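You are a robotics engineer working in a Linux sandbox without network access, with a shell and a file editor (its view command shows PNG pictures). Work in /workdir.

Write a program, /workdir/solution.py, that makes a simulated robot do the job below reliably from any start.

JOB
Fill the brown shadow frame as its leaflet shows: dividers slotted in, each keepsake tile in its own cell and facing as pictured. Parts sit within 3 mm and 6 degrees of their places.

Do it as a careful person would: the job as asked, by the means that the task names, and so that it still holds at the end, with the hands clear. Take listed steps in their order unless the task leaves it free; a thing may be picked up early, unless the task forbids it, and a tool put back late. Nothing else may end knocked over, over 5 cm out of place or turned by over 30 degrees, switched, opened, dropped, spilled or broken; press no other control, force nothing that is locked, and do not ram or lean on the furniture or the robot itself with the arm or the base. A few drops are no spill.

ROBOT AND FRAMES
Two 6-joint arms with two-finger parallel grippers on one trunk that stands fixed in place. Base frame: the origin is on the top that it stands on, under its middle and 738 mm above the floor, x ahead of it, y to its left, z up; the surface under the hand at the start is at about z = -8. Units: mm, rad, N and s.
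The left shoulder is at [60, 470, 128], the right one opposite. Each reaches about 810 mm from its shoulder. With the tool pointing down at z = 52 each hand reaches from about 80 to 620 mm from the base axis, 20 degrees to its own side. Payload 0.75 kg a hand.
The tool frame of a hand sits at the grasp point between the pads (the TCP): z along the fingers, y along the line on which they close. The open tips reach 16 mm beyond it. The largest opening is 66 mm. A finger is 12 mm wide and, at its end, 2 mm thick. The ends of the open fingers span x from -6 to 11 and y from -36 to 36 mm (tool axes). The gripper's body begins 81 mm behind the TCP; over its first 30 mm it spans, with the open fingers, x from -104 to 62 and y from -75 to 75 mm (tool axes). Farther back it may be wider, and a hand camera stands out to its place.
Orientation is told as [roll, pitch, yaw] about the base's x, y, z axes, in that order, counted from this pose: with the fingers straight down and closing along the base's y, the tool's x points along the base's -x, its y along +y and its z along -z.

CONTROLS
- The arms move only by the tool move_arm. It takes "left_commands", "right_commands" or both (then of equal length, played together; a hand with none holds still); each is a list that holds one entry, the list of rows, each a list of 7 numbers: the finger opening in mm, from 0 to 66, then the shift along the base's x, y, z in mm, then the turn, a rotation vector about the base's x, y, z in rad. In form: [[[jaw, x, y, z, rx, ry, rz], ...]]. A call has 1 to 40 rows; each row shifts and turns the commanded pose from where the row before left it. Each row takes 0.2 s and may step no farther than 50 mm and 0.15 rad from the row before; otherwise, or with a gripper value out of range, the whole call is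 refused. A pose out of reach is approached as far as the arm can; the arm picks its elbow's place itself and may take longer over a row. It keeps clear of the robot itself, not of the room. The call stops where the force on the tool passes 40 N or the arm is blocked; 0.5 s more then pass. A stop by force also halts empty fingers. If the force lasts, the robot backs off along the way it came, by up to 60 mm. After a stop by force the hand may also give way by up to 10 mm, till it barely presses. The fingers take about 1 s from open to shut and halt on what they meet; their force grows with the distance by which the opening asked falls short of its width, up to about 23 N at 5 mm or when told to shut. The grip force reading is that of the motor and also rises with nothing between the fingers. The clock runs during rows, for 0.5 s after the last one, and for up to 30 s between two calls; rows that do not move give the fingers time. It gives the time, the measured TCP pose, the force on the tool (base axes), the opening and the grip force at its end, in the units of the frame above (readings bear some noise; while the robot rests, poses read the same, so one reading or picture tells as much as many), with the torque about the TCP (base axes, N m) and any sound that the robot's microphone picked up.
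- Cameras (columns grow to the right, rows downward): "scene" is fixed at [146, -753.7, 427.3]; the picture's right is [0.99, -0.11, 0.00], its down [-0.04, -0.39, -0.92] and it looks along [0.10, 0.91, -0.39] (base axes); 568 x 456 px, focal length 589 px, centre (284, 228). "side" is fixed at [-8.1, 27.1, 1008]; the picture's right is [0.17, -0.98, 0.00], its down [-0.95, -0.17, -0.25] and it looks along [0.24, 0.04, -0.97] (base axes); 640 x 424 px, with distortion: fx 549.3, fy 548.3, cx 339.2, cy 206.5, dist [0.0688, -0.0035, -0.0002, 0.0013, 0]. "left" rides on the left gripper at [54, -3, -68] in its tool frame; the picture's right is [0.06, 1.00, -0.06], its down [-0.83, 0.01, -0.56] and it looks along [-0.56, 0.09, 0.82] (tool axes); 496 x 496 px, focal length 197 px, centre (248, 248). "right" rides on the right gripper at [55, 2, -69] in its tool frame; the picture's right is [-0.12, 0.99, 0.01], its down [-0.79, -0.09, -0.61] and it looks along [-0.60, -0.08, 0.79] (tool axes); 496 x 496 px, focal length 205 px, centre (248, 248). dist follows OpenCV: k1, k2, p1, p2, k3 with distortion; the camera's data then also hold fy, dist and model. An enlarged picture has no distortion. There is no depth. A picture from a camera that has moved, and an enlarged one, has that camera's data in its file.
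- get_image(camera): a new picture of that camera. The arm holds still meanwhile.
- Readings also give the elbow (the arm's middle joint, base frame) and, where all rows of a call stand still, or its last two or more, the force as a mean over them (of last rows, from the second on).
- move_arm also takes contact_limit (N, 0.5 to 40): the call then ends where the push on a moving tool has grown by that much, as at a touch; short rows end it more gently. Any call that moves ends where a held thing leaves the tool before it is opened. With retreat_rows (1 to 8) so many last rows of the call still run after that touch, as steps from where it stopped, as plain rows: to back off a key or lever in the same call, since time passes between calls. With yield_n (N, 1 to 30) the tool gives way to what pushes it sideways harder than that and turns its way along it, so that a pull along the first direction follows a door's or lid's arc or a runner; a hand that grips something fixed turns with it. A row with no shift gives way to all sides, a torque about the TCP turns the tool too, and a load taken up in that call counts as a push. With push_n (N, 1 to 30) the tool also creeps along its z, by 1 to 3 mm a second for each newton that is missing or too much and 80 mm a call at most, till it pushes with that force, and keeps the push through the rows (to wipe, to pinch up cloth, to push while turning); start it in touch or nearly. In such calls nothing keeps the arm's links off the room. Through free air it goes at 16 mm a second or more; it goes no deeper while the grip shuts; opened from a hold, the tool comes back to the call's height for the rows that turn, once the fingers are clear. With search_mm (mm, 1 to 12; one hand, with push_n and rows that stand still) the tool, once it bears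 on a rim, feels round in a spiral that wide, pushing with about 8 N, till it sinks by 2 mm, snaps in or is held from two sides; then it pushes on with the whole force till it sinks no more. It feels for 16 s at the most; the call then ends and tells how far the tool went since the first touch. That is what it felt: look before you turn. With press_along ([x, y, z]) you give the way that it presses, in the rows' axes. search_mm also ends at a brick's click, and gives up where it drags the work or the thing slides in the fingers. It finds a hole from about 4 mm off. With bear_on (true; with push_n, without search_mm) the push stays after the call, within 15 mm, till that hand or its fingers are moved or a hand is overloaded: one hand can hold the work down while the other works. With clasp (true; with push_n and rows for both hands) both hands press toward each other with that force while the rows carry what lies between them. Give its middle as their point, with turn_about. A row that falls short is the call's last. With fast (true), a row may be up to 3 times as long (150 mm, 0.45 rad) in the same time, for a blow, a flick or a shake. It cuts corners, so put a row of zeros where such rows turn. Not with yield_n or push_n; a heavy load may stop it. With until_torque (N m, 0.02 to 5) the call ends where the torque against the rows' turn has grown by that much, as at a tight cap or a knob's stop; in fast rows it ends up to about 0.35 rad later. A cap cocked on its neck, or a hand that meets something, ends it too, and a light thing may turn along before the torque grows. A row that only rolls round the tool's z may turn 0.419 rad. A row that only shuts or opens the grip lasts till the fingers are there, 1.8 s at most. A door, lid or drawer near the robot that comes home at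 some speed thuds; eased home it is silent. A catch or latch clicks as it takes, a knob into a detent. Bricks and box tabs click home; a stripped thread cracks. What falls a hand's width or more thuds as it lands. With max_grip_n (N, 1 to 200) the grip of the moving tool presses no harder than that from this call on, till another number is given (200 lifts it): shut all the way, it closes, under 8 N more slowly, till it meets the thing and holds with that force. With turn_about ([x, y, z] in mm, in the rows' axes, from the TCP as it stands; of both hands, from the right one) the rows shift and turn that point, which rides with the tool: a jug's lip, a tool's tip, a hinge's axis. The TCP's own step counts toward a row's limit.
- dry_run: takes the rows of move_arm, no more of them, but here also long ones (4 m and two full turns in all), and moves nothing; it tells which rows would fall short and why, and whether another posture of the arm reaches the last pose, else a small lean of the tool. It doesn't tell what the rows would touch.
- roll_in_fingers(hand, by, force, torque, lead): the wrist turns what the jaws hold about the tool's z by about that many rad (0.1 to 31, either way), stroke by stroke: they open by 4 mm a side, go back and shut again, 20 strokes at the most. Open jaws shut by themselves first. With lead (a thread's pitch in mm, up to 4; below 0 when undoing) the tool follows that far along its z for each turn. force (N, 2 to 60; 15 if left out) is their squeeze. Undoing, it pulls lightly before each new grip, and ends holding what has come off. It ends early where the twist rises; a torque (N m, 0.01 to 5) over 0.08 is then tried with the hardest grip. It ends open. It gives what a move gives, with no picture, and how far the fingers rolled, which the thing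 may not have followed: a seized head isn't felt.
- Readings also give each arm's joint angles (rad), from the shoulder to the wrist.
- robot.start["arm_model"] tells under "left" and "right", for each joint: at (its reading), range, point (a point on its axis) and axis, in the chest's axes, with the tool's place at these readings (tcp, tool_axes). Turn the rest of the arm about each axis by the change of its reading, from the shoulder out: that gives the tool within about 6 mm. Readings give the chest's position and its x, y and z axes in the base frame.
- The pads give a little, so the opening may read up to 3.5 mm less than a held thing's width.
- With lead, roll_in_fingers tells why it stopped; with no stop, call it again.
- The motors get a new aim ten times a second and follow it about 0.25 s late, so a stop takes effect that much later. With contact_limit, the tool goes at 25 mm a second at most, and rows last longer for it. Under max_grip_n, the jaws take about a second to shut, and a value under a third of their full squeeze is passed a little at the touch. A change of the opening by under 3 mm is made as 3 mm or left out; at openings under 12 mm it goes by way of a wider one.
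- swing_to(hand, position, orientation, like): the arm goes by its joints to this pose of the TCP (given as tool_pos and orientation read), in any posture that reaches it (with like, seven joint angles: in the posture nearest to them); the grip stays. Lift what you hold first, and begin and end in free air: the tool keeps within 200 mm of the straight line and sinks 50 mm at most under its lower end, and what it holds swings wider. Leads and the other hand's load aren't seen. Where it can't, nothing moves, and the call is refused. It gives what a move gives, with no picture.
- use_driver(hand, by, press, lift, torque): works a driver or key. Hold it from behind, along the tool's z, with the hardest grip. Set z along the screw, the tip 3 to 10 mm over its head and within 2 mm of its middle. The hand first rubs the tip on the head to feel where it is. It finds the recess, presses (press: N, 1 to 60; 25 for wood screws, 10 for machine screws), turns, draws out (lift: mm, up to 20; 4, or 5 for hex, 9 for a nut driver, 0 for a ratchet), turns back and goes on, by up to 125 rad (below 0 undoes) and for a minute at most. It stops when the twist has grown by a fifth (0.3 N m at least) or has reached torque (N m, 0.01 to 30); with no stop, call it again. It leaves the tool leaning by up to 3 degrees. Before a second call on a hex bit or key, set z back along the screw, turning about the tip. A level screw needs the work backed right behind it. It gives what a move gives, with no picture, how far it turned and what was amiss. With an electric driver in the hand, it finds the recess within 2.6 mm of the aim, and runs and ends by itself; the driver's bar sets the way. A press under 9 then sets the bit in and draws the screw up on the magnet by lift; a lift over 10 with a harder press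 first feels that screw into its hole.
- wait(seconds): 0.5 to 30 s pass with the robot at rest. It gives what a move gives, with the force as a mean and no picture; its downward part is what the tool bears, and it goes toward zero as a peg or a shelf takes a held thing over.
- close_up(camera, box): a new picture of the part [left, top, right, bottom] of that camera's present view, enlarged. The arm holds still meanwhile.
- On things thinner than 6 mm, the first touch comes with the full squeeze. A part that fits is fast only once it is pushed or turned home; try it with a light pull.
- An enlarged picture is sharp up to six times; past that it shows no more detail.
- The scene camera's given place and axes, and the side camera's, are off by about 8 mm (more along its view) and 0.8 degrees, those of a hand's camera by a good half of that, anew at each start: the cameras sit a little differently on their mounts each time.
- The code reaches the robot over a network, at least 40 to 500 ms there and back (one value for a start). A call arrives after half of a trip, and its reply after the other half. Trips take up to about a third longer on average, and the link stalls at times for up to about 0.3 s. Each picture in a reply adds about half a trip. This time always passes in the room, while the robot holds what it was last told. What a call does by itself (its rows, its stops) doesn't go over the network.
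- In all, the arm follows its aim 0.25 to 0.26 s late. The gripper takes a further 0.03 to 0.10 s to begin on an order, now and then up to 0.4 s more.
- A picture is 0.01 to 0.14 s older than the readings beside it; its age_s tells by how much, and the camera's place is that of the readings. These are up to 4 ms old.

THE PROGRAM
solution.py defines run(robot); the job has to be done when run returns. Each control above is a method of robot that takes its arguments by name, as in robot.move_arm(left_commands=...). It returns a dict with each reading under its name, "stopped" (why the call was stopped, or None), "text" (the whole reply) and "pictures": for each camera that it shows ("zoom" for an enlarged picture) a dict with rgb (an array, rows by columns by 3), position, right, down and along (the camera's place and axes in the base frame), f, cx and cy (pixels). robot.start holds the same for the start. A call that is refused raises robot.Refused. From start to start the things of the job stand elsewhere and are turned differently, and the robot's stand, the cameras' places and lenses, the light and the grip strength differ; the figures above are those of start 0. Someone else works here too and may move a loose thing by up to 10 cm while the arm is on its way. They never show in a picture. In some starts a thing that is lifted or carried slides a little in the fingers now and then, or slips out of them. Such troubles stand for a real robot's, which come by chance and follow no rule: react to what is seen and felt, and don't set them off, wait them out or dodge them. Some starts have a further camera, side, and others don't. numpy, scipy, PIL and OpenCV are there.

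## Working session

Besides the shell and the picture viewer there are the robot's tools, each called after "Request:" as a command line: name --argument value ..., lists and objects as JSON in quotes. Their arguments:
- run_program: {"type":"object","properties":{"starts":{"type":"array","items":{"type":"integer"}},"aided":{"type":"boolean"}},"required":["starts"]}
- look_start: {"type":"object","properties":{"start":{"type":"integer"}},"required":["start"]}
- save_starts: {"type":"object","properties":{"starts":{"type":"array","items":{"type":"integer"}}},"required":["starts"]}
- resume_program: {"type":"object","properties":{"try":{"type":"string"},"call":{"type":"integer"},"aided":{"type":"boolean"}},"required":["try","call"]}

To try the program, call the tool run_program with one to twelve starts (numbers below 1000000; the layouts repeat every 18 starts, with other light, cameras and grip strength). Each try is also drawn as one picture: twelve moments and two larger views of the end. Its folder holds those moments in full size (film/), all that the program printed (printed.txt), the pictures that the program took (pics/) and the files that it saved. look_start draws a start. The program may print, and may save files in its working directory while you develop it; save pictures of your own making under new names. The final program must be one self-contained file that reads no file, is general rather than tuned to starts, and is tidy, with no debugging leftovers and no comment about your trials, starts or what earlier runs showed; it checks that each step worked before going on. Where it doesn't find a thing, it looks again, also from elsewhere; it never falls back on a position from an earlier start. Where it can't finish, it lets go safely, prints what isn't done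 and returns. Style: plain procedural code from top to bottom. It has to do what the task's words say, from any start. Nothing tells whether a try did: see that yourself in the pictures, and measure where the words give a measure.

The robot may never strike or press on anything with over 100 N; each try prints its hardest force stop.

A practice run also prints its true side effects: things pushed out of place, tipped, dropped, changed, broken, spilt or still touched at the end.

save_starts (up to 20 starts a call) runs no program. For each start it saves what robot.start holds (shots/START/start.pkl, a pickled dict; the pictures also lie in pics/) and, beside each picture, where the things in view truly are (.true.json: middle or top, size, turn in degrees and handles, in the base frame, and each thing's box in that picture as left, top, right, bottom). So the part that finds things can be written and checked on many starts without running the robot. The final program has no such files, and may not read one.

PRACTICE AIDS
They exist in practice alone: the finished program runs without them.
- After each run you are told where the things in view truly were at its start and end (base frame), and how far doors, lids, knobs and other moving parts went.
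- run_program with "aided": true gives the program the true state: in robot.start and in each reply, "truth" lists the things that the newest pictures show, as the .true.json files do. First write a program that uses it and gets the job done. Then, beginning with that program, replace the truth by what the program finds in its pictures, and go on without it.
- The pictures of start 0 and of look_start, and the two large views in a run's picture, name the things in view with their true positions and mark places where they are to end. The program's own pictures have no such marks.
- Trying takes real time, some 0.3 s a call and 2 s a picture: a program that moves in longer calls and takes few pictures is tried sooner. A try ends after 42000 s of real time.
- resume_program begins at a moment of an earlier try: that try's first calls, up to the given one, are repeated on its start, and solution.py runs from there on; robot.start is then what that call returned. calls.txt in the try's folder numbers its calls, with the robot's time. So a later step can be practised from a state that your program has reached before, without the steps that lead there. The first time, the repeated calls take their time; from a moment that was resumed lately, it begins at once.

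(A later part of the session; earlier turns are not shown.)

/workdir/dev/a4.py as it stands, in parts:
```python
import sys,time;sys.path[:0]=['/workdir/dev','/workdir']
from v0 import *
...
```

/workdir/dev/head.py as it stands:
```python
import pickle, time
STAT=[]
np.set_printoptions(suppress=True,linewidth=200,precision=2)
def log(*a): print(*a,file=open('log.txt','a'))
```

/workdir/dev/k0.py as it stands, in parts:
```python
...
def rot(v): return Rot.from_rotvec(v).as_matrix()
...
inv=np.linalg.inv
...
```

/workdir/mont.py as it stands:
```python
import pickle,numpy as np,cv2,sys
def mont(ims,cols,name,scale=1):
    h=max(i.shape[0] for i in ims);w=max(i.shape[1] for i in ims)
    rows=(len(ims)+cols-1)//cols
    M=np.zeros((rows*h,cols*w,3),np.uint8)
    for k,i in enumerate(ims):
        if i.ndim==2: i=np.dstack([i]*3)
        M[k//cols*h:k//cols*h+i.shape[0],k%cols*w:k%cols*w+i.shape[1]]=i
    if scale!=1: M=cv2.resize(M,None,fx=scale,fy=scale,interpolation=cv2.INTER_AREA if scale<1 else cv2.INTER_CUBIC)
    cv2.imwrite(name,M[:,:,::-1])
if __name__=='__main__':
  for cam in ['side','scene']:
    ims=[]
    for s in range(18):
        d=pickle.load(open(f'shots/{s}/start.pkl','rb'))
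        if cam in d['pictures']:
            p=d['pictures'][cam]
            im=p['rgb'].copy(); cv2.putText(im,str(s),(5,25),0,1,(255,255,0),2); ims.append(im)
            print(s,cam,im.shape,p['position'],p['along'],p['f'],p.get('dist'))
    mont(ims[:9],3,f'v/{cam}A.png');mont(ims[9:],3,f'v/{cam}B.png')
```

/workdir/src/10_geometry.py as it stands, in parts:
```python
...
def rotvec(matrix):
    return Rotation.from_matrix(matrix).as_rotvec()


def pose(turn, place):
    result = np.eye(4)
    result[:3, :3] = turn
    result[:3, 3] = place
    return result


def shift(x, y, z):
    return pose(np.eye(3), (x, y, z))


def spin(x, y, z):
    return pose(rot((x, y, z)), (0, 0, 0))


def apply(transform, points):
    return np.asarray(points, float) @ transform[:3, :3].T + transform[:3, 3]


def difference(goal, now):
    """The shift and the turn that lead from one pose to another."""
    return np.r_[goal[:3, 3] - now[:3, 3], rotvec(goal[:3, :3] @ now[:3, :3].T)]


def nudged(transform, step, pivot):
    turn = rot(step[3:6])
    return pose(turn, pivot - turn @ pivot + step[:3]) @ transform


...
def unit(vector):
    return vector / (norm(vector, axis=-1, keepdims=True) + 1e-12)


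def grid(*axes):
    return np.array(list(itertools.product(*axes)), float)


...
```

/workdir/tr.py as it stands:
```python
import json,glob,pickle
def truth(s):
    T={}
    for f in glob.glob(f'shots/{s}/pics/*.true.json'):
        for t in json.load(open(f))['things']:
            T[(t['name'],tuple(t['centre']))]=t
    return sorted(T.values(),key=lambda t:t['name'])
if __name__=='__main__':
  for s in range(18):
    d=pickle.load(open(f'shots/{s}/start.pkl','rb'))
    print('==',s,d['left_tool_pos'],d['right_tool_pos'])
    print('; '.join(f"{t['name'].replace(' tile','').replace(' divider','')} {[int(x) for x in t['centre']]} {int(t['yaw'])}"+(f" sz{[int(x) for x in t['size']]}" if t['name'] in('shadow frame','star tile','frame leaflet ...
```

View /workdir/v/m.png

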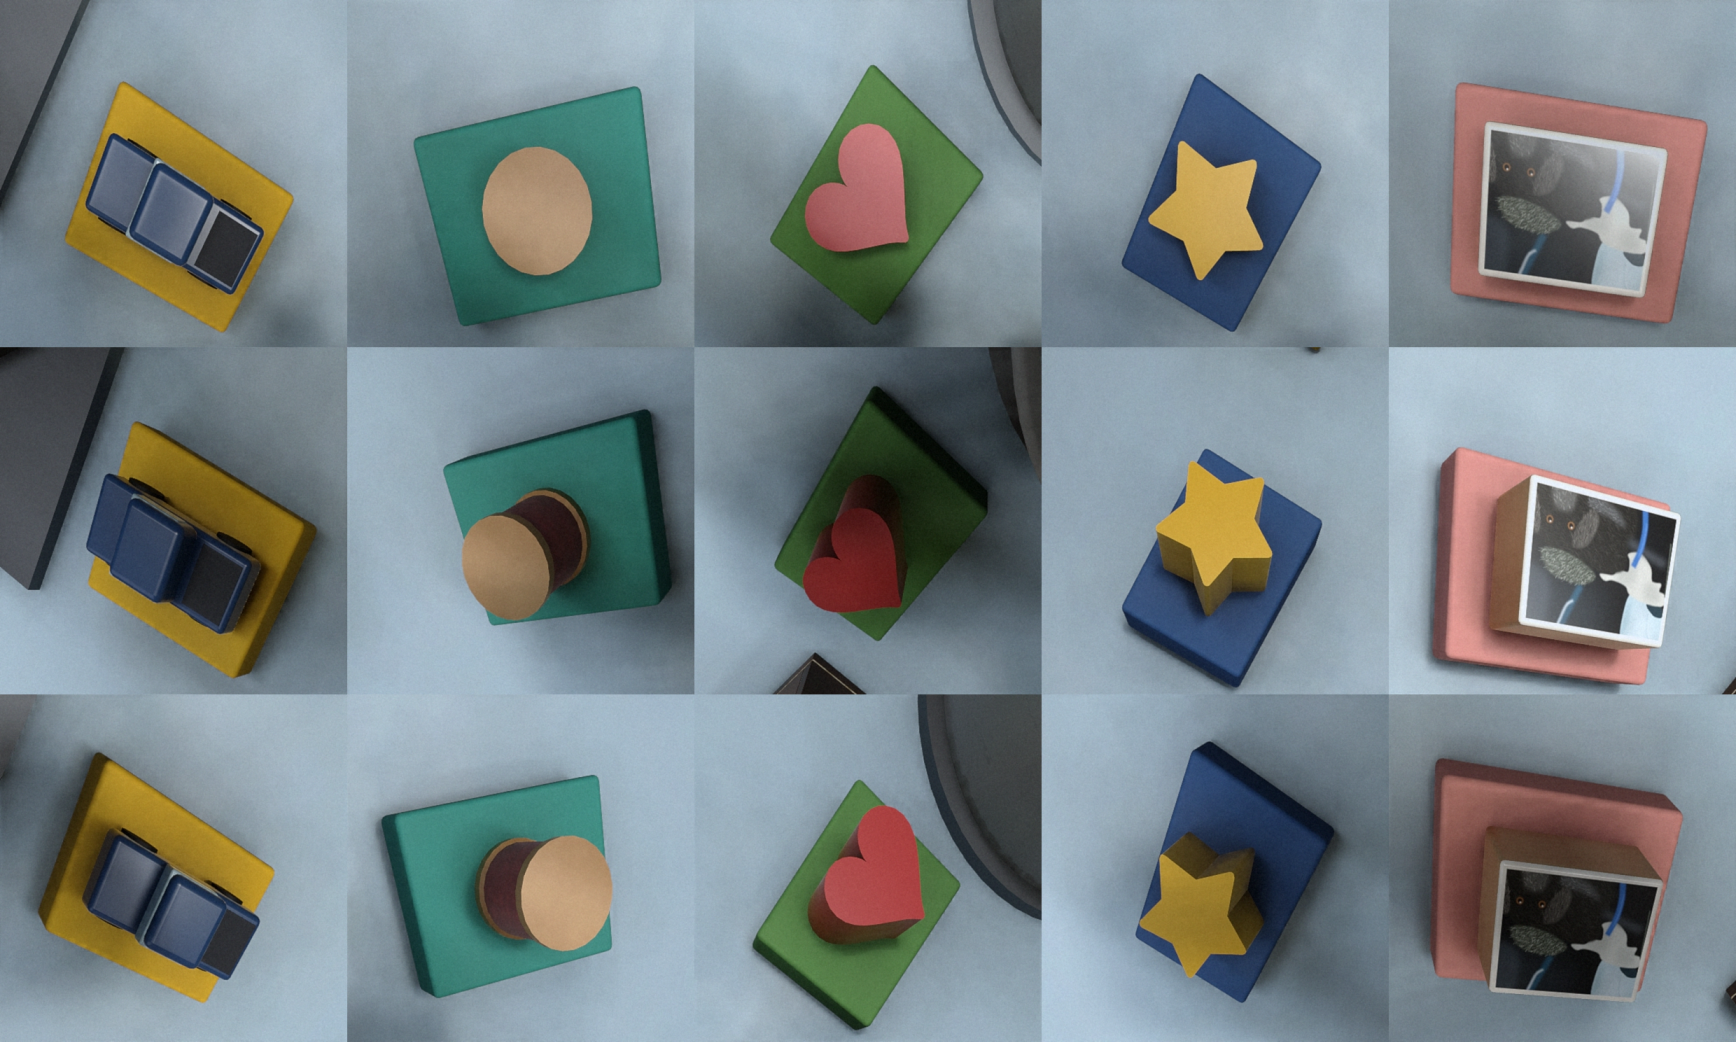

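View /workdir/v/m2.png

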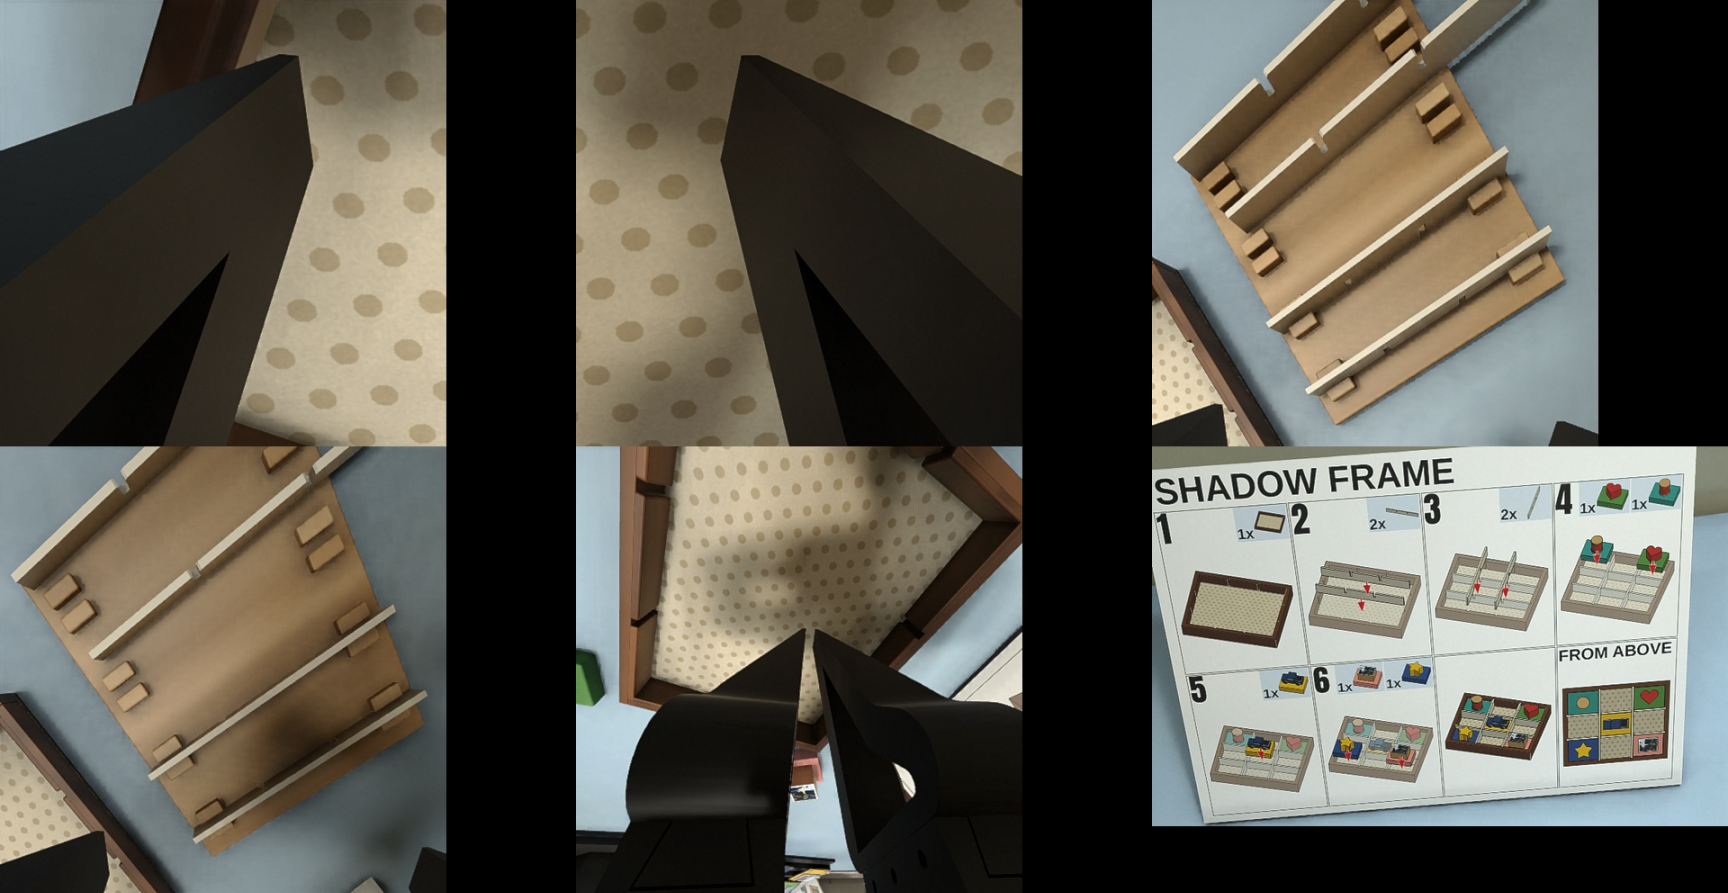

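```bash
cd /workdir; cat > src/40_vision.py <<'E'
# ---------------------------------------------------------------- pictures and model fitting
# A view is a picture with its camera's pose; a thing is a shape with a pose and a scale.


def make_view(picture, camera):
    rgb = np.asarray(picture["rgb"])
    return dict(f=picture["f"], centre=np.array([picture["cx"], picture["cy"]]) - 0.5, pose=camera,
                image=cv2.GaussianBlur(rgb.astype(np.float32), (0, 0), 0.8), clear=np.ones(rgb.shape[:2], np.uint8))


def pixels(view, points):
    local = apply(inv(view["pose"]), points)
    return view["centre"] + view["f"] * local[..., :2] / np.maximum(local[..., 2:], 1.0)


def rays(view, uv):
    local = np.concatenate([(uv - view["centre"]) / view["f"], np.ones_like(uv[..., :1])], -1)
    return unit(local @ view["pose"][:3, :3].T)


def sample(image, uv, border=cv2.BORDER_REPLICATE):
    return cv2.remap(image, np.clip(uv, -9, 9999).astype(np.float32), None, cv2.INTER_LINEAR, borderMode=border)


def is_clear(view, uv):
    """Which of these pixels lie in the picture and are not hidden by the fingers."""
    padded = np.pad(view["clear"][3:-3, 3:-3], 3)
    u, v = (np.clip(uv[..., k], 0, padded.shape[1 - k] - 1).round().astype(int) for k in (0, 1))
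    return padded[v, u] > 0


def tones(rgb):
    """Brightness and two opponent colours on a log scale: differences don't change with exposure or colour cast."""
    r, g, b = np.moveaxis(np.log(np.asarray(rgb, np.float32) + 25), -1, 0)
    return np.stack([(r + g + b) / 6, (r - b) * 0.707, (2 * g - r - b) * 0.408], -1)


def plane_picture(view, plane, xs, ys):
    """What the view shows on a grid in a plane (rows follow ys), and where that is visible."""
    x, y = np.meshgrid(xs, ys)
    uv = pixels(view, apply(plane, np.stack([x, y, 0 * x], -1)))
    return sample(view["image"], uv), is_clear(view, uv)


def placement(thing):
    return thing["pose"] @ np.diag([thing["scale"]] * 3 + [1])


def corners(thing):
    points = [apply(p["frame"], np.c_[p["from"], np.full(len(p["from"]), z)]) for p in thing["shape"] for z in p["z"]]
    return apply(placement(thing), np.vstack(points))


def cast(things, eye, directions):
    """Distance and expected colour along rays from the eye; where no thing is met, the table's colour."""
    depth = np.full(len(directions), np.inf)
    colour = np.tile(np.array(TABLE, float), (len(directions), 1))
    for thing, part in ((thing, part) for thing in things for part in thing["shape"]):
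        local = inv(placement(thing) @ part["frame"])
        origin, ways = apply(local, eye), directions @ local[:3, :3].T + 1e-12
        low = (np.r_[part["from"].min(0), part["z"][0]] - origin) / ways
        high = (np.r_[part["from"].max(0), part["z"][1]] - origin) / ways
        near = np.flatnonzero(np.minimum(low, high).max(1) <= np.maximum(low, high).min(1))
        if not len(near):
            continue
        way, side, start = ways[near], part["to"] - part["from"], part["from"] - origin[:2]
        cross = way[:, :1] * side[:, 1] - way[:, 1:2] * side[:, 0] + 1e-15
        far = (start[:, 0] * side[:, 1] - start[:, 1] * side[:, 0]) / cross
        along = (start[:, 0] * way[:, 1:2] - start[:, 1] * way[:, :1]) / cross
        crossed, z = (along >= 0) & (along < 1), origin[2] + far * way[:, 2:]
        to_side = np.where(crossed & (far > 0) & (z >= part["z"][0]) & (z <= part["z"][1]), far, np.inf)
        to_cap = np.minimum(low[near, 2], high[near, 2])
        on_cap = ((crossed & (far > to_cap[:, None])).sum(1) % 2 == 1) & (to_cap > 0)
        met = side[to_side.argmin(1)]
        normal = np.where(on_cap[:, None], (0, 0, 1), unit(np.c_[met[:, 1], -met[:, 0], np.zeros(len(met))]))
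        upward = -np.sign((normal * way).sum(1)) * (normal @ unit(local[:3, 2]))
        shade = np.where(on_cap[:, None], part["cap"], part["side"]) * (0.55 + 0.45 * np.clip(upward, 0, 1))[:, None]
        distance = np.where(on_cap, to_cap, to_side.min(1))
        first = distance < depth[near]
        depth[near[first]], colour[near[first]] = distance[first], shade[first]
    return depth, colour


def visible_edges(view, thing, others):
    """Points on the thing's edges that the view shows, their normals in the picture and the tone step expected there."""
    edges = np.vstack([part["edges"] for part in thing["shape"]])
    points, ways = apply(placement(thing), edges[:, :3]), edges[:, 3:] @ thing["pose"][:3, :3].T
    eye, uv = view["pose"][:3, 3], pixels(view, points)
    along, distance = pixels(view, points + 0.1 * ways) - uv, norm(points - eye, axis=1)
    kept = np.flatnonzero(is_clear(view, uv) & (norm(along, axis=1) * distance > 0.025 * view["f"]))
    normals = unit(along[kept])[:, ::-1] * (-1, 1)
    beside = np.vstack([uv[kept] + normals * k for k in (-1.2, -0.02, 0.02, 1.2)])
    depth, colour = cast([thing] + list(others), eye, rays(view, beside))
    depth, tone = depth.reshape(4, len(kept)), tones(colour).reshape(4, len(kept), 3)
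    steps = np.diff(tone, axis=0)
    sizes = norm(steps, axis=2)
    good = (depth[1:3].max(0) > distance[kept] - 0.3) & (sizes[1] > 0.05) & (sizes[0] + sizes[2] < 0.05)
    view["kept"] = kept[good]  # DEV
    return points[kept[good]], normals[good], steps[1][good]


def edge_candidates(view, uv, normals, expected, reach):
    """Edges in the picture along each normal: their offsets, and how well each agrees with the expected step."""
    offsets = np.arange(-reach - 2, reach + 3)
    line, across = uv[:, None] + normals[:, None] * offsets[:, None], normals[:, None, ::-1] * (-1, 1)
    rgb = sum(sample(view["image"], line + across * k) for k in (-1.5, 0, 1.5)) / 3
    tone = tones(rgb)
    step = (tone[:, 2:] - tone[:, :-2])[:, 1:-1]
    size = norm(step, axis=2)
    agreement = np.clip((unit(step) * unit(expected)[:, None]).sum(2), 0, 1) ** 2 * size ** 2 / (size ** 2 + 0.05 ** 2)
    slope = norm(rgb[:, 2:] - rgb[:, :-2], axis=2)
    a, b, c = slope[:, :-2], slope[:, 1:-1], slope[:, 2:]
    peak = (b > a) & (b >= c)
    return offsets[2:-2] + peak * 0.5 * (a - c) / np.minimum(a - 2 * b + c, -1e-6), agreement * peak


def edge_terms(view, thing, others, spread):
    """Edge points, how their pixels move per mm, and the candidates found for them."""
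    points, normals, expected = visible_edges(view, thing, others)
    if len(points) < 4:
        return None
    uv = pixels(view, points)
    rates = np.stack([((pixels(view, points + 0.01 * e) - uv) * normals).sum(1) / 0.01 for e in np.eye(3)], 1)
    return (points, rates) + edge_candidates(view, uv, normals, expected, int(3 * spread) + 2)


def fit(views, thing, others, doubt, spread=8.0, axes=None):
    """Move a thing till its edges lie on those in the views.

    doubt says how far it may be off: three shifts and three turns, about the given axes or else its own.
    The result's "score" is the share of its visible edges that were found.
    """
    thing = dict(thing, score=0.0, count=0)
    axes = np.eye(4) if axes is None else inv(thing["pose"]) @ axes
    prior, total = np.diag(1 / np.square(doubt)), np.zeros(6)
    for spread in np.geomspace(spread, 0.8, int(2.5 * np.log(spread)) + 2):
        terms = [term for term in (edge_terms(view, thing, others, spread) for view in views) if term]
        if not terms:
            return dict(thing, score=0.0, count=0)
        points, rates, offsets, agreement = (np.vstack(column) for column in zip(*terms))
        turn, pivot = (thing["pose"] @ axes)[:3, :3], (thing["pose"] @ axes)[:3, 3]
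        jacobian, step = np.c_[rates @ turn, np.cross(points - pivot, rates) @ turn], np.zeros(6)
        for _ in range(8):
            pull = agreement * np.exp(-0.5 * ((offsets - (jacobian @ step)[:, None]) / spread) ** 2)
            found = pull.sum(1)
            aim, weight = (pull * offsets).sum(1) / (found + 1e-9), found / (found + 0.15) / (2 * spread) ** 2
            information = jacobian.T @ (jacobian * weight[:, None]) + prior
            step = np.linalg.solve(information, jacobian.T @ (weight * aim) - prior @ total)
        total += step
        thing.update(pose=nudged(thing["pose"], np.r_[turn @ step[:3], turn @ step[3:]], pivot),
                     score=float(np.mean(found > 0.12)), count=len(found), spread=np.sqrt(np.diag(inv(information))))
    return thing


def match(views, thing, others, motions, width):
    """How well the thing's edges meet steps about width mm wide in the views, after each of several motions."""
    total, count = np.zeros(len(motions)), 0
    for view in views:
        points, normals, expected = visible_edges(view, thing, others)
        points, normals, expected = (a[::len(a) // 250 + 1] for a in (points, normals, expected))
        if len(points) < 4:
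            continue
        size = max(1.2, width * view["f"] / norm(points.mean(0) - view["pose"][:3, 3]))
        tone = tones(cv2.GaussianBlur(view["image"], (0, 0), size / 2))
        uv = pixels(view, points @ np.swapaxes(motions[:, :3, :3], 1, 2) + motions[:, None, :3, 3])
        step = sample(tone, uv + size * normals) - sample(tone, uv - size * normals)
        likeness = (step * unit(expected)).sum(2) / (norm(step, axis=2) + 0.3 * norm(expected, axis=1))
        total += (likeness * np.abs(likeness) * is_clear(view, uv)).sum(1)
        count += len(points)
    return total / max(count, 1)


def search(views, thing, others, reach, turn, width):
    """The thing, shifted and turned over the table to where it matches the views best."""
    centre, radius = thing["pose"][:3, 3], norm(corners(thing) - thing["pose"][:3, 3], axis=1).max()
    xs = np.linspace(-reach, reach, 2 * int(reach / width) + 1)
    turns = np.linspace(-turn, turn, 2 * int(np.ceil(0.6 * turn * radius / width)) + 1)
    motions = np.array([nudged(np.eye(4), np.r_[x, y, 0, 0, 0, a], centre) for x, y, a in grid(xs, xs, turns)])
    return dict(thing, pose=motions[match(views, thing, others, motions, width).argmax()] @ thing["pose"])
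E
cat > src/30_shapes.py <<'E'
# ---------------------------------------------------------------- shapes
# A shape is a list of prisms. Sizes are those of a kit whose frame is 184 mm long; the kit's scale is measured.

TABLE, WALNUT, LINING, BIRCH, OAK = (135, 152, 162), (135, 92, 62), (205, 188, 150), (225, 212, 185), (170, 130, 80)
FINGER, PAPER = (32, 32, 32), (225, 225, 215)


def rectangle(x0, x1, y0, y1):
    return np.array([[x0, y0], [x1, y0], [x1, y1], [x0, y1]], float)


def arc(x, y, radius, first=0.0, last=2 * np.pi, count=20):
    angles = np.linspace(first, last, count, endpoint=False)
    return np.c_[x + radius * np.cos(angles), y + radius * np.sin(angles)]


def prism(loops, low, high, cap, side=None, frame=np.eye(4), pitch=1.5):
    """Outlines drawn out along z. "edges" holds points on its edges, each with the edge's direction."""
    start, end, before = (np.vstack([np.roll(loop, k, 0) for loop in loops]) for k in (0, -1, 1))
    sharp = (unit(end - start) * unit(start - before)).sum(1) < 0.7
    lines = [(np.r_[a, z], np.r_[b, z]) for a, b in zip(start, end) for z in (low, high) if z == high or high - low > 1]
    lines += [(np.r_[a, low], np.r_[a, high]) for a in start[sharp] if high - low > 1]
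    edges = []
    for a, b in lines:
        count = max(2, int(norm(b - a) / pitch + 0.37))
        edges += [np.r_[a + (b - a) * (k + 0.5) / count, unit(b - a)] for k in range(count)]
    return {"from": start, "to": end, "z": (low, high), "cap": cap, "side": side or cap, "frame": frame,
            "edges": np.c_[apply(frame, np.array(edges)[:, :3]), np.array(edges)[:, 3:] @ frame[:3, :3].T]}
E
cat > dev/load.py <<'E'
import glob,sys
sys.path[:0]=['/workdir','/workdir/dev']
from mont import mont
for f in sorted(glob.glob('/workdir/src/*.py')):
    exec(compile(open(f).read(),f,'exec'))
    if '10_' in f: exec(open('/workdir/dev/head.py').read())
def log(*a): print(*a)
def shapefit(groups,maker,par,sps=(8,5,3,2,1.2,.8),doubt=(5,5,5,.1,.1,.1)):
    names=list(par)
    E=lambda sh:np.vstack([p['edges'] for p in sh])[:,:3]
    for sp in sps:
        H=np.eye(len(names))*sp*sp*2;b=np.zeros(len(names));rs=[]
        sh=maker(**par);P0=E(sh);dP=[(E(maker(**{**par,k:par[k]+1e-6}))-P0)/1e-6 for k in names]
        for vs,th,others in groups:
            th['shape']=sh;th.update(fit(vs,th,others,doubt,sp));A=[];B=[];Y=[]
            for v in vs:
                t=edge_terms(v,th,others,sp)
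                if not t: continue
                P,g,off,q=t;idx=v['kept']
                w=q*np.exp(-.5*(off/sp)**2);ws=w.sum(1);y=(w*off).sum(1)/(ws+1e-9);wt=np.sqrt(ws/(ws+.15));R=th['pose'][:3,:3]
                A.append(np.c_[g@R,np.cross(P-th['pose'][:3,3],g)@R]*wt[:,None]);Y.append(y*wt)
                B.append(np.stack([((x[idx]@R.T*th['scale'])*g).sum(1) for x in dP],1)*wt[:,None])
            if not A: continue
            A=np.vstack(A+[np.diag(1/np.array(doubt))]);B=np.vstack(B+[np.zeros((6,len(names)))]);Y=np.concatenate(Y+[np.zeros(6)])
            B-=A@np.linalg.lstsq(A,B,rcond=None)[0]
            H+=B.T@B;b+=B.T@Y;rs.append(th['score'])
        x=np.linalg.solve(H,b)
        for k,d in zip(names,x): par[k]+=d
    print(np.round(rs,2),{k:round(float(v),2) for k,v in par.items()})
    return par
E
cat >> dev/head.py <<'E'
def draw(v,things,k=1.5,text=None):
    im=np.clip(v['image'],0,255).astype(np.uint8);im[v['clear']==0,0]+=25
    im=cv2.resize(im,None,fx=k,fy=k,interpolation=cv2.INTER_CUBIC)
    for i,th in enumerate(things):
        P,n,d=visible_edges(v,th,[o for o in things if o is not th])
        for u in (pixels(v,P)+.5)*k-.5: cv2.circle(im,(int(u[0]*16),int(u[1]*16)),16,[(0,255,0),(255,0,255),(0,255,255)][min(i,2)],-1,cv2.LINE_AA,4)
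    if text: cv2.putText(im,text,(4,im.shape[0]-8),0,.6,(255,255,0),2)
    return im
E
cat > dev/a5.py <<'E'
exec(open('/workdir/dev/load.py').read())
import v0
st,out=pickle.load(open('runs/008_start17/log.pkl','rb'));s=0.945
tr={t['name']:t for t in st['truth']}
P=lambda t:pose(rot([0,0,np.radians(t['yaw'])]),t['centre'][:2]+[t['foot_top_z'][0]])
def frame_shape(L=92,W=74,H=26.48,t=7.65,gd=2.82,gw=2.19,gx=28.53,gy=22.53,fl=5.32):
    l,w=L-t,W-t
    half=[(-l,-w)]+[p for x in(-gx,gx) for p in((x-gw,-w),(x-gw,-w-gd),(x+gw,-w-gd),(x+gw,-w))]+[(l,-w)]+[p for y in(-gy,gy) for p in((l,y-gw),(l+gd,y-gw),(l+gd,y+gw),(l,y+gw))]
    inner=np.vstack([half,-np.array(half)])
    return [prism([rectangle(-L,L,-W,W),inner],0,H,WALNUT),prism([inner],fl-0.1,fl,LINING)]
F=dict(shape=frame_shape(),pose=P(tr['shadow frame']),scale=s)
for tag,h,T,M,o,p in out:
    if tag=='fine':
        v=make_view(p,T@M);v['clear'][195:]=0;f=fit([v],F,[],(5,5,5,.03,.03,.03),5)
        print(h,difference(f['pose'],F['pose'])*[1,1,1,1e3,1e3,1e3],round(f['score'],2))
ims=[]
for n in tr:
    if 'tile' in n:
        tag,h,T,M,o,p=[o for o in out if o[0]==n][-1];v=make_view(p,T@M)
        g=np.arange(-30,30.01,.2)*s
        im=plane_picture(v,P(tr[n])@shift(0,0,tr[n]['size'][2]),g,-g)[0].astype(np.uint8);im[::25,::5]=255;im[::5,::25]=255;ims.append(im)
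mont(ims,5,'v/m.png')
E
python3 dev/a5.py
```

```text
left [ -1.81  -1.64   1.29 -10.03  -2.84   3.8 ] 0.98
left [-1.83 -1.53  1.2  -8.93 -2.27  4.85] 0.96
left [ -1.72  -1.33   1.27 -10.15  -3.26   4.18] 0.97
left [-1.84 -1.44  1.   -8.49 -5.44  5.49] 0.97
left [ -1.48  -1.47   1.25 -11.06  -0.97   6.38] 0.98
left [ -1.67  -1.58   1.43 -10.2   -3.16   5.14] 0.98
left [ -1.68  -1.48   1.17 -10.04  -3.1    5.63] 0.98
left [ -1.63  -1.72   1.06 -10.03  -3.66   4.4 ] 0.97
left [ -1.8   -1.42   1.04 -10.83  -0.74   3.95] 0.98
left [ -1.67  -1.36   1.39 -10.25  -2.81   5.15] 0.97
right [ -0.05   1.1    0.07  -2.85 -10.39  -4.2 ] 0.82
right [ 0.9   3.92  0.35  1.42 -4.2  -3.85] 0.92
right [ -0.1    1.14   0.14  -2.29 -13.28  -3.26] 0.83
right [ 0.23  1.54  0.06 -0.43 -4.7  -3.14] 0.82
right [ -0.1    1.22   0.21  -2.02 -12.86  -1.95] 0.81
right [ 0.03  1.15  0.16 -1.46 -8.44 -4.05] 0.81
right [ 0.78  3.83  0.29  1.82 -2.89 -3.39] 0.93
right [-0.18  1.07  0.24 -2.39 -8.76 -4.67] 0.83
right [  0.21   0.99   0.29  -1.4  -10.36  -2.94] 0.82
right [ 0.65  3.88  0.13  1.22 -3.49 -2.8 ] 0.92
```

View /workdir/v/m.png

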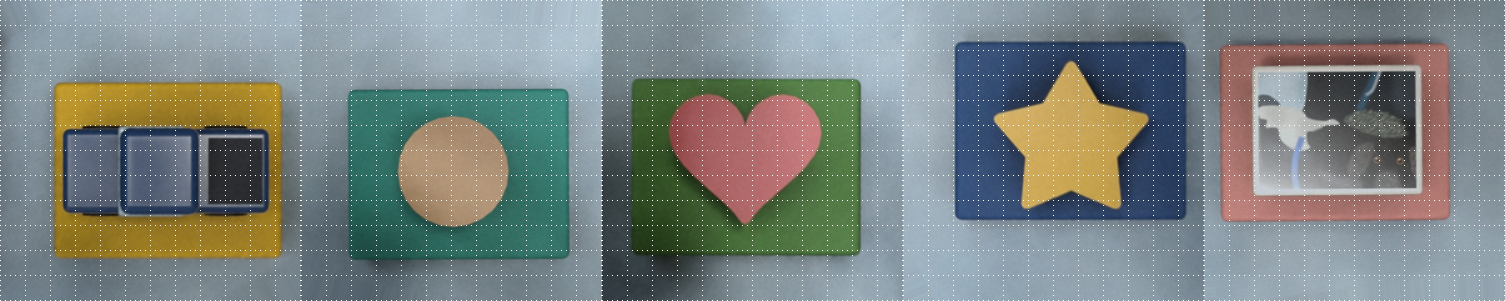

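```bash
cd /workdir; cat > dev/a6.py <<'E'
exec(open('/workdir/dev/load.py').read())
st,out=pickle.load(open('runs/008_start17/log.pkl','rb'));s=0.945
tr={t['name']:t for t in st['truth']}
P=lambda t:pose(rot([0,0,np.radians(t['yaw'])]),t['centre'][:2]+[t['foot_top_z'][0]])
UP=spin(np.pi/2,0,0)
def base(c,L,W,H): return [prism([rectangle(-L,L,-W,W)],0,H,c)]
def spool(W,H,r,r2,top,f,L=26.3): return base((55,135,120),L,W,H)+[prism([arc(0,0,r)],H,H+f,(200,160,120)),prism([arc(0,0,r2)],H+f,top-f,(140,45,50)),prism([arc(0,0,r)],top-f,top,(200,160,120))]
def heart(W,H,r,x,y,tip,top,L=26.3):
    lobe=np.vstack([arc(x,y,r,-0.8,3.0,11)])
    return base((70,120,50),L,W,H)+[prism([np.vstack([(0,tip),lobe,(0,y+1.5),lobe[::-1]*(-1,1)])],H,top,(185,60,60))]
def star(W,H,r,r2,y,top,L=26.3):
    p=arc(0,0,1,np.pi/2,2.5*np.pi,10)*np.array([r,r2]*5)[:,None]+(0,y)
    return base((42,68,118),L,W,H)+[prism([p],H,top,(205,165,60))]
def photo(W,H,a,b,e,top,L=26.3): return base((200,130,125),L,W,H)+[prism([rectangle(-a,a,-b,b)],H,top,(215,215,210),(190,145,105)),prism([rectangle(e-a,a-e,e-b,b-e)],top,top+.01,(80,80,80))]
def truck(W,H,a,a2,b,z0,z1,c0,c1,top,wx,wr,ww,d0,L=26.3):
    NAVY=(50,65,100)
    return base((185,145,30),L,W,H)+[prism([rectangle(-a,a2,-b,b)],z0,z1,NAVY),prism([rectangle(c0,c1,-b,b)],z1,top,NAVY),prism([rectangle(d0,a2-1.5,1.5-b,b-1.5)],z1,z1+.1,(40,40,42))]+[prism([arc(x,H+wr,wr,count=10)],-ww,ww,(30,30,30),frame=UP) for x in(-wx,wx)]
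B=dict(W=20.3,H=11.4);ims=[]
for n,mk,par in [('thread spool tile',spool,dict(B,r=11,r2=9.5,top=41,f=2.8)),('heart tile',heart,dict(B,r=7.8,x=7.5,y=5.5,tip=-13,top=34)),('star tile',star,dict(B,r=16.8,r2=9.6,y=-1.2,top=34)),('photo block tile',photo,dict(B,a=17,b=13,e=1.2,top=34)),('toy truck tile',truck,dict(B,a=21.5,a2=21.5,b=8.7,z0=15,z1=25,c0=-9,c1=6.5,top=36,wx=13,wr=5.5,ww=10,d0=8.5))]:
    vs=[make_view(p,T@M) for tag,h,T,M,o,p in out if tag==n]
    G=[([v],search([v],dict(shape=mk(**par),pose=P(tr[n]),scale=s),[],7,0,1),[]) for v in vs]
    print(n);shapefit(G,mk,par,sps=(8,6,5,4,3,2,2,1.2),doubt=(5,5,3,.01,.01,.05))
    print(np.array([g[1]['pose'][:3,3]-P(tr[n])[:3,3] for g in G]).round(1).tolist())
    ims.append(draw(G[0][0][0],[G[0][1]],.8))
def divider(L,t,H,gx,gw,d,up):
    o=np.array([(-L,0),(L,0),(L,H)]+[p for x in(gx,-gx) for p in((x+gw,H),(x+gw,H-d),(x-gw,H-d),(x-gw,H))]+[(-L,H)])
    if not up: o[:,1]=H-o[:,1]
    return [prism([o],-t,t,BIRCH,frame=UP)]
def stand(L,W,H,bx,bl,y1,y2,g,bw,top): return [prism([rectangle(-L,L,-W,W)],0,H,OAK),prism([rectangle(x-bl,x+bl,y+k*g-bw,y+k*g+bw) for x in(-bx,bx) for y in(-y2,-y1,y1,y2) for k in(-1,1)],H,top,OAK)]
vs=[make_view(p,T@M) for tag,h,T,M,o,p in out if tag=='divider stand']
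pl=dict(L=86.4,t=1.42,H=21.5,gx=28.5,gw=2.2,d=11);ps=dict(pl,L=68.4,gx=22.5)
D=[dict(shape=divider(**(pl if 'long' in t['name'] else ps),up='long' in t['name']),pose=P(t),scale=s,n=t['name']) for t in st['truth'] if t['name'].endswith('divider')]
par=dict(L=70,W=80,H=8,bx=56,bl=8,y1=20,y2=60,g=6,bw=4,top=16)
print(tr['divider stand'])
G=[([v],search([v],dict(shape=stand(**par),pose=P(tr['divider stand']),scale=s),D,5,0.02,1),D) for v in vs];par.pop('L');shapefit(G,lambda **k:stand(70,**k),par);ST=G
for nm,par in(('long',pl),('short',ps)):
    G=[]
    for v,g in zip(vs,ST):
        Dv=[dict(d,pose=g[1]['pose']@inv(P(tr['divider stand']))@d['pose']) for d in D]
        for d in Dv:
            oth=[g[1]]+[e for e in Dv if e is not d]
            if nm in d['n']: G.append(([v],search([v],d,oth,3,.02,.7),oth))
    shapefit(G,lambda **k:divider(up=nm=='long',**k),par,sps=(2,2,1.5,1,1),doubt=(2,2,.3,.003,.003,.03))
    ims.append(draw(G[2][0][0],[G[2][1]]+G[2][2],.8))
mont(ims,4,'v/m.png')
E
python3 dev/a6.py
```

```text
thread spool tile
[0.92 0.88 0.89 0.91 0.96 0.98] {'W': 20.25, 'H': 12.98, 'r': 11.1, 'r2': 9.92, 'top': 41.43, 'f': 3.47}
[[3.0, 1.8, -1.8], [2.9, 3.5, -1.7], [2.5, 3.8, -1.6], [2.1, 2.7, -1.5], [2.1, 1.9, -1.6], [2.6, 3.1, -0.5]]
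heart tile
[0.91 0.94 0.96 0.99] {'W': 20.27, 'H': 13.06, 'r': 7.88, 'x': 7.55, 'y': 5.83, 'tip': -12.45, 'top': 34.05}
[[2.4, 2.3, -2.2], [1.8, 3.4, -2.0], [0.7, 3.0, -1.7], [1.5, 2.4, -1.3]]
star tile
[0.93 0.92 0.88 0.93 0.9  0.93] {'W': 20.2, 'H': 13.55, 'r': 16.39, 'r2': 9.8, 'y': -1.46, 'top': 35.13}
[[2.2, 3.3, -1.8], [2.9, 2.1, -2.3], [4.1, 3.3, -2.8], [3.6, 4.6, -1.9], [2.9, 4.4, -1.6], [3.0, 3.3, -0.7]]
photo block tile
[0.83 0.89 0.89 0.97] {'W': 20.3, 'H': 13.76, 'a': 16.87, 'b': 12.87, 'e': 1.16, 'top': 35.25}
[[1.4, 5.4, -1.4], [3.6, 4.8, -2.2], [3.0, 5.6, -1.8], [1.8, 4.6, -1.1]]
toy truck tile
[0.76 0.8  0.72 0.79 0.86 0.88] {'W': 20.27, 'H': 12.67, 'a': 21.79, 'a2': 21.96, 'b': 8.65, 'z0': 18.12, 'z1': 26.65, 'c0': -9.78, 'c1': 6.81, 'top': 34.69, 'wx': 13.59, 'wr': 5.9, 'ww': 9.57, 'd0': 8.93}
[[3.2, 2.2, -1.6], [4.2, 3.1, -2.0], [4.6, 4.3, -1.9], [3.1, 3.3, -1.5], [2.9, 2.0, -1.2], [3.7, 3.0, -0.8]]
{'name': 'divider stand', 'centre': [234.0, 237.0, 2.0], 'size': [132.0, 151.0, 15.0], 'yaw': -100.0, 'tilt': 0, 'foot_top_z': [-5.0, 10.0]}
[0.93 0.75 0.86 0.89 0.81 0.88] {'W': 80.17, 'H': 9.34, 'bx': 55.31, 'bl': 7.76, 'y1': 20.08, 'y2': 60.39, 'g': 5.56, 'bw': 3.28, 'top': 16.92}
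[0.99 0.8  0.96 0.89 0.96 0.78 0.9  0.85 0.99 0.89 0.91 0.86] {'L': 87.46, 't': 1.61, 'H': 22.4, 'gx': 28.81, 'gw': 2.0, 'd': 11.27}
[0.91 0.94 0.93 0.94 1.   0.92 0.91 0.88 0.96 0.93 0.95 0.95] {'L': 69.61, 't': 1.65, 'H': 21.64, 'gx': 22.93, 'gw': 2.0, 'd': 11.26}
```

View /workdir/v/m.png

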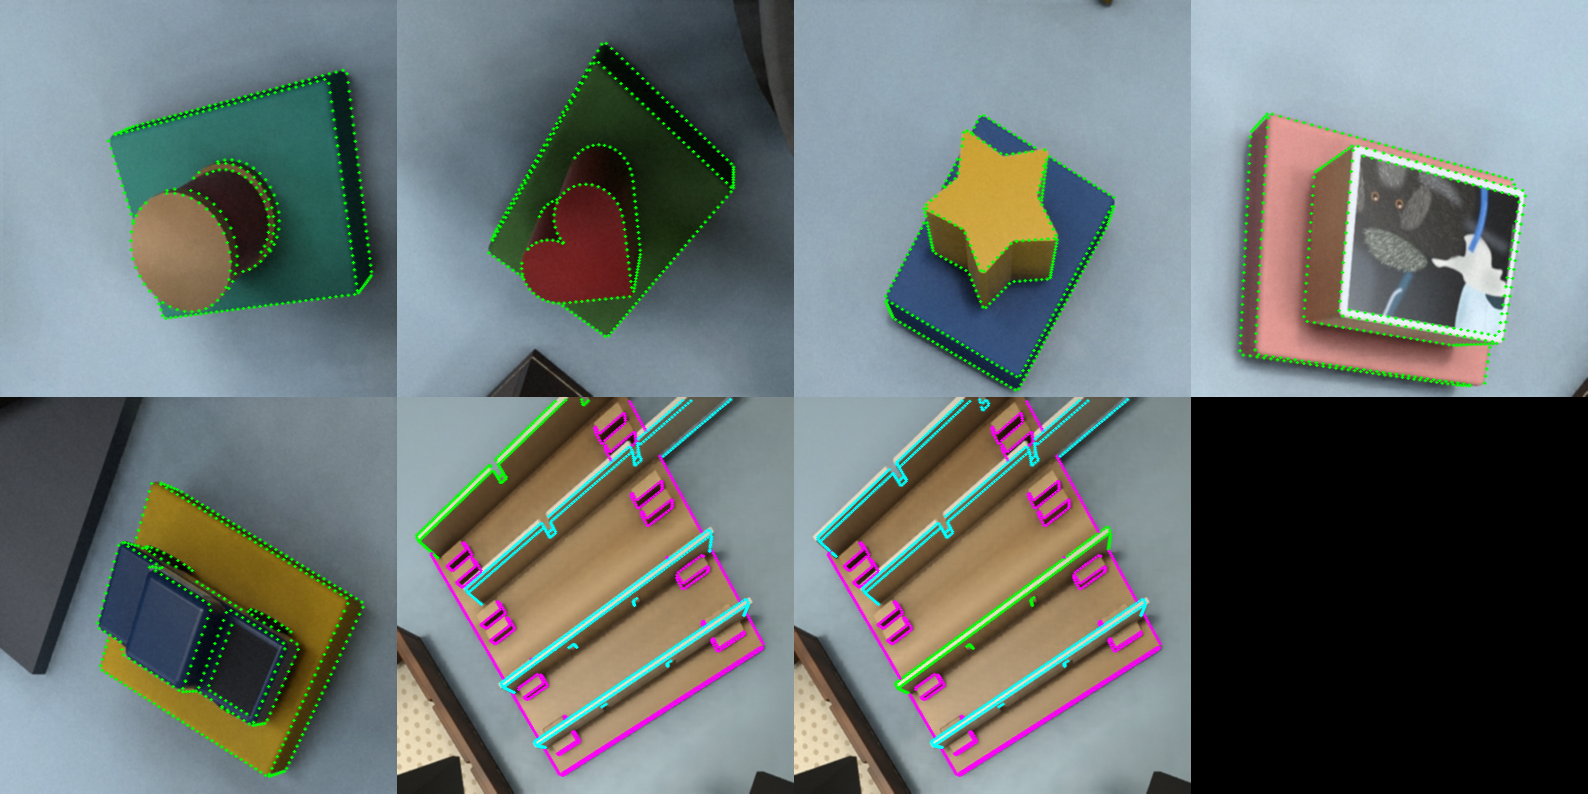

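```bash
cd /workdir; python3 - <<'E'
from tr import *
import numpy as np,collections
D=collections.defaultdict(list)
for s in range(18):
    T=truth(s);F=[t for t in T if t['name']=='shadow frame'][0];k=(F['size'][0]+F['size'][1])/332
    for t in T:
        if 'page' in t['name'] or 'cover' in t['name'] or t['tilt']: continue
        kk=k if 'leaflet' not in t['name'] else t['size'][0]/403
        D[t['name']].append(np.r_[t['size'],np.array(t['foot_top_z'])-F['foot_top_z'][0]]/kk)
    D['table'].append([F['foot_top_z'][0],k])
for n,v in D.items(): print(n,np.mean(v,0).round(2),np.std(v,0).round(2))
print(np.min(D['table'],0),np.max(D['table'],0))
E
cat > dev/a7.py <<'E'
exec(open('/workdir/dev/load.py').read())
st,out=pickle.load(open('runs/008_start17/log.pkl','rb'))
def finger(sg,o,a,t,k,k2,m,gap,lean):
    L=45
    fr=pose(np.c_[(0,sg,0),(k,sg*lean,-1),(-sg,0,0)],(a,sg*(o/2+gap),16))
    fi=pose(np.c_[(1,0,0),(0,sg*lean,-1),(0,sg,0)],(0,sg*(o/2+gap),16))
    return [prism([np.array([(0,0),(t,0),(t+m*L,L),(0,L)])],-.01,0,FINGER,frame=fr,pitch=1.),prism([np.array([(a,0),(-a,0),(-a-k2*L,L),(a+k*L,L)])],-.01,0,FINGER,frame=fi,pitch=1.)]
par=dict(a=6,t=2,k=.12,k2=.12,m=.45,gap=0,lean=0);names=list(par)
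obs=[(h,make_view(p,M),o) for tag,h,T,M,o,p in out if tag=='finger']
mk=lambda o,**k:finger(1,o,**k)+finger(-1,o,**k)
TP={h:np.eye(4) for h in('left','right')};E=lambda sh:np.vstack([p['edges'] for p in sh])[:,:3]
for sp in(20,20,15,12,8,5,3,2,1.2,1,1):
    A=[];Y=[];sc=[]
    for h,v,o in obs:
        sh=mk(o,**par);th=dict(shape=sh,pose=TP[h],scale=1);P,g,off,q=edge_terms(v,th,[],sp);idx=v['kept'];P0=E(sh)
        w=q*np.exp(-.5*(off/sp)**2);ws=w.sum(1);y=(w*off).sum(1)/(ws+1e-9);wt=np.sqrt(ws/(ws+.15))
        Jp=np.c_[g,np.cross(P,g)]
        A.append(np.c_[Jp*(h=='left'),Jp*(h=='right'),np.stack([((E(mk(o,**{**par,k:par[k]+1e-7}))-P0)[idx]/1e-7*g).sum(1) for k in names],1)]*wt[:,None]);Y.append(y*wt);sc.append((ws>.2).mean())
    A=np.vstack(A);Y=np.concatenate(Y);x=np.linalg.solve(A.T@A+np.diag([1,1,1,3e5,3e5,3e5]*2+[10,10,1e3,1e3,1e3,10,1e5])*sp*sp,A.T@Y)
    for i,h in enumerate(TP): TP[h]=nudged(TP[h],x[6*i:6*i+6],np.zeros(3))
    for k,d in zip(names,x[12:]): par[k]+=d
print(np.round(sc,2),Y.std(),{k:round(float(v),3) for k,v in par.items()})
for h in TP: print(h,TP[h][:3,3],np.degrees(rotvec(TP[h][:3,:3])))
ims=[]
for tag,h,T,M,o,p in [o for o in out if o[0]=='fingers'][0:8:3]+[o for o in out if o[0]=='leaf']:
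    v=make_view(p,M);ims.append(draw(v,[dict(shape=mk(o,**par),pose=TP[h],scale=1)],1))
mont(ims,4,'v/m.png',.9)
E
python3 dev/a7.py
```

```text
divider stand [139.92 160.06  15.98   0.    15.98] [0.35 0.26 0.23 0.   0.37]
frame leaflet [403.   184.76 254.5    0.   254.55] [0.   0.3  0.33 0.   0.34]
heart tile [52.4  40.52 34.1   0.   33.94] [0.31 0.3  0.25 0.   0.34]
long divider [172.87   3.02  22.02   7.98  29.9 ] [0.3  0.15 0.31 0.42 0.37]
photo block tile [52.4  40.52 34.1   0.   33.94] [0.31 0.3  0.25 0.   0.34]
shadow frame [183.99 148.01  26.89   0.    27.01] [0.2  0.2  0.26 0.   0.32]
short divider [136.78   3.02  21.99   7.98  29.91] [0.29 0.15 0.32 0.43 0.36]
star tile [52.4  40.52 34.1   0.   33.94] [0.31 0.3  0.25 0.   0.34]
thread spool tile [52.4  40.52 40.96  0.   41.03] [0.31 0.3  0.3  0.   0.39]
toy truck tile [52.4  40.52 36.    0.   35.89] [0.31 0.3  0.29 0.   0.38]
table [-5.  1.] [3.04 0.05]
[-9.          0.93072289] [0.        1.0813253]Traceback (most recent call last):
  File "/workdir/dev/a7.py", line 15, in <module>
    sh=mk(o,**par);th=dict(shape=sh,pose=TP[h],scale=1);P,g,off,q=edge_terms(v,th,[],sp);idx=v['kept'];P0=E(sh)
                                                        ^^^^^^^^^
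TypeError: cannot unpack non-iterable NoneType object
```

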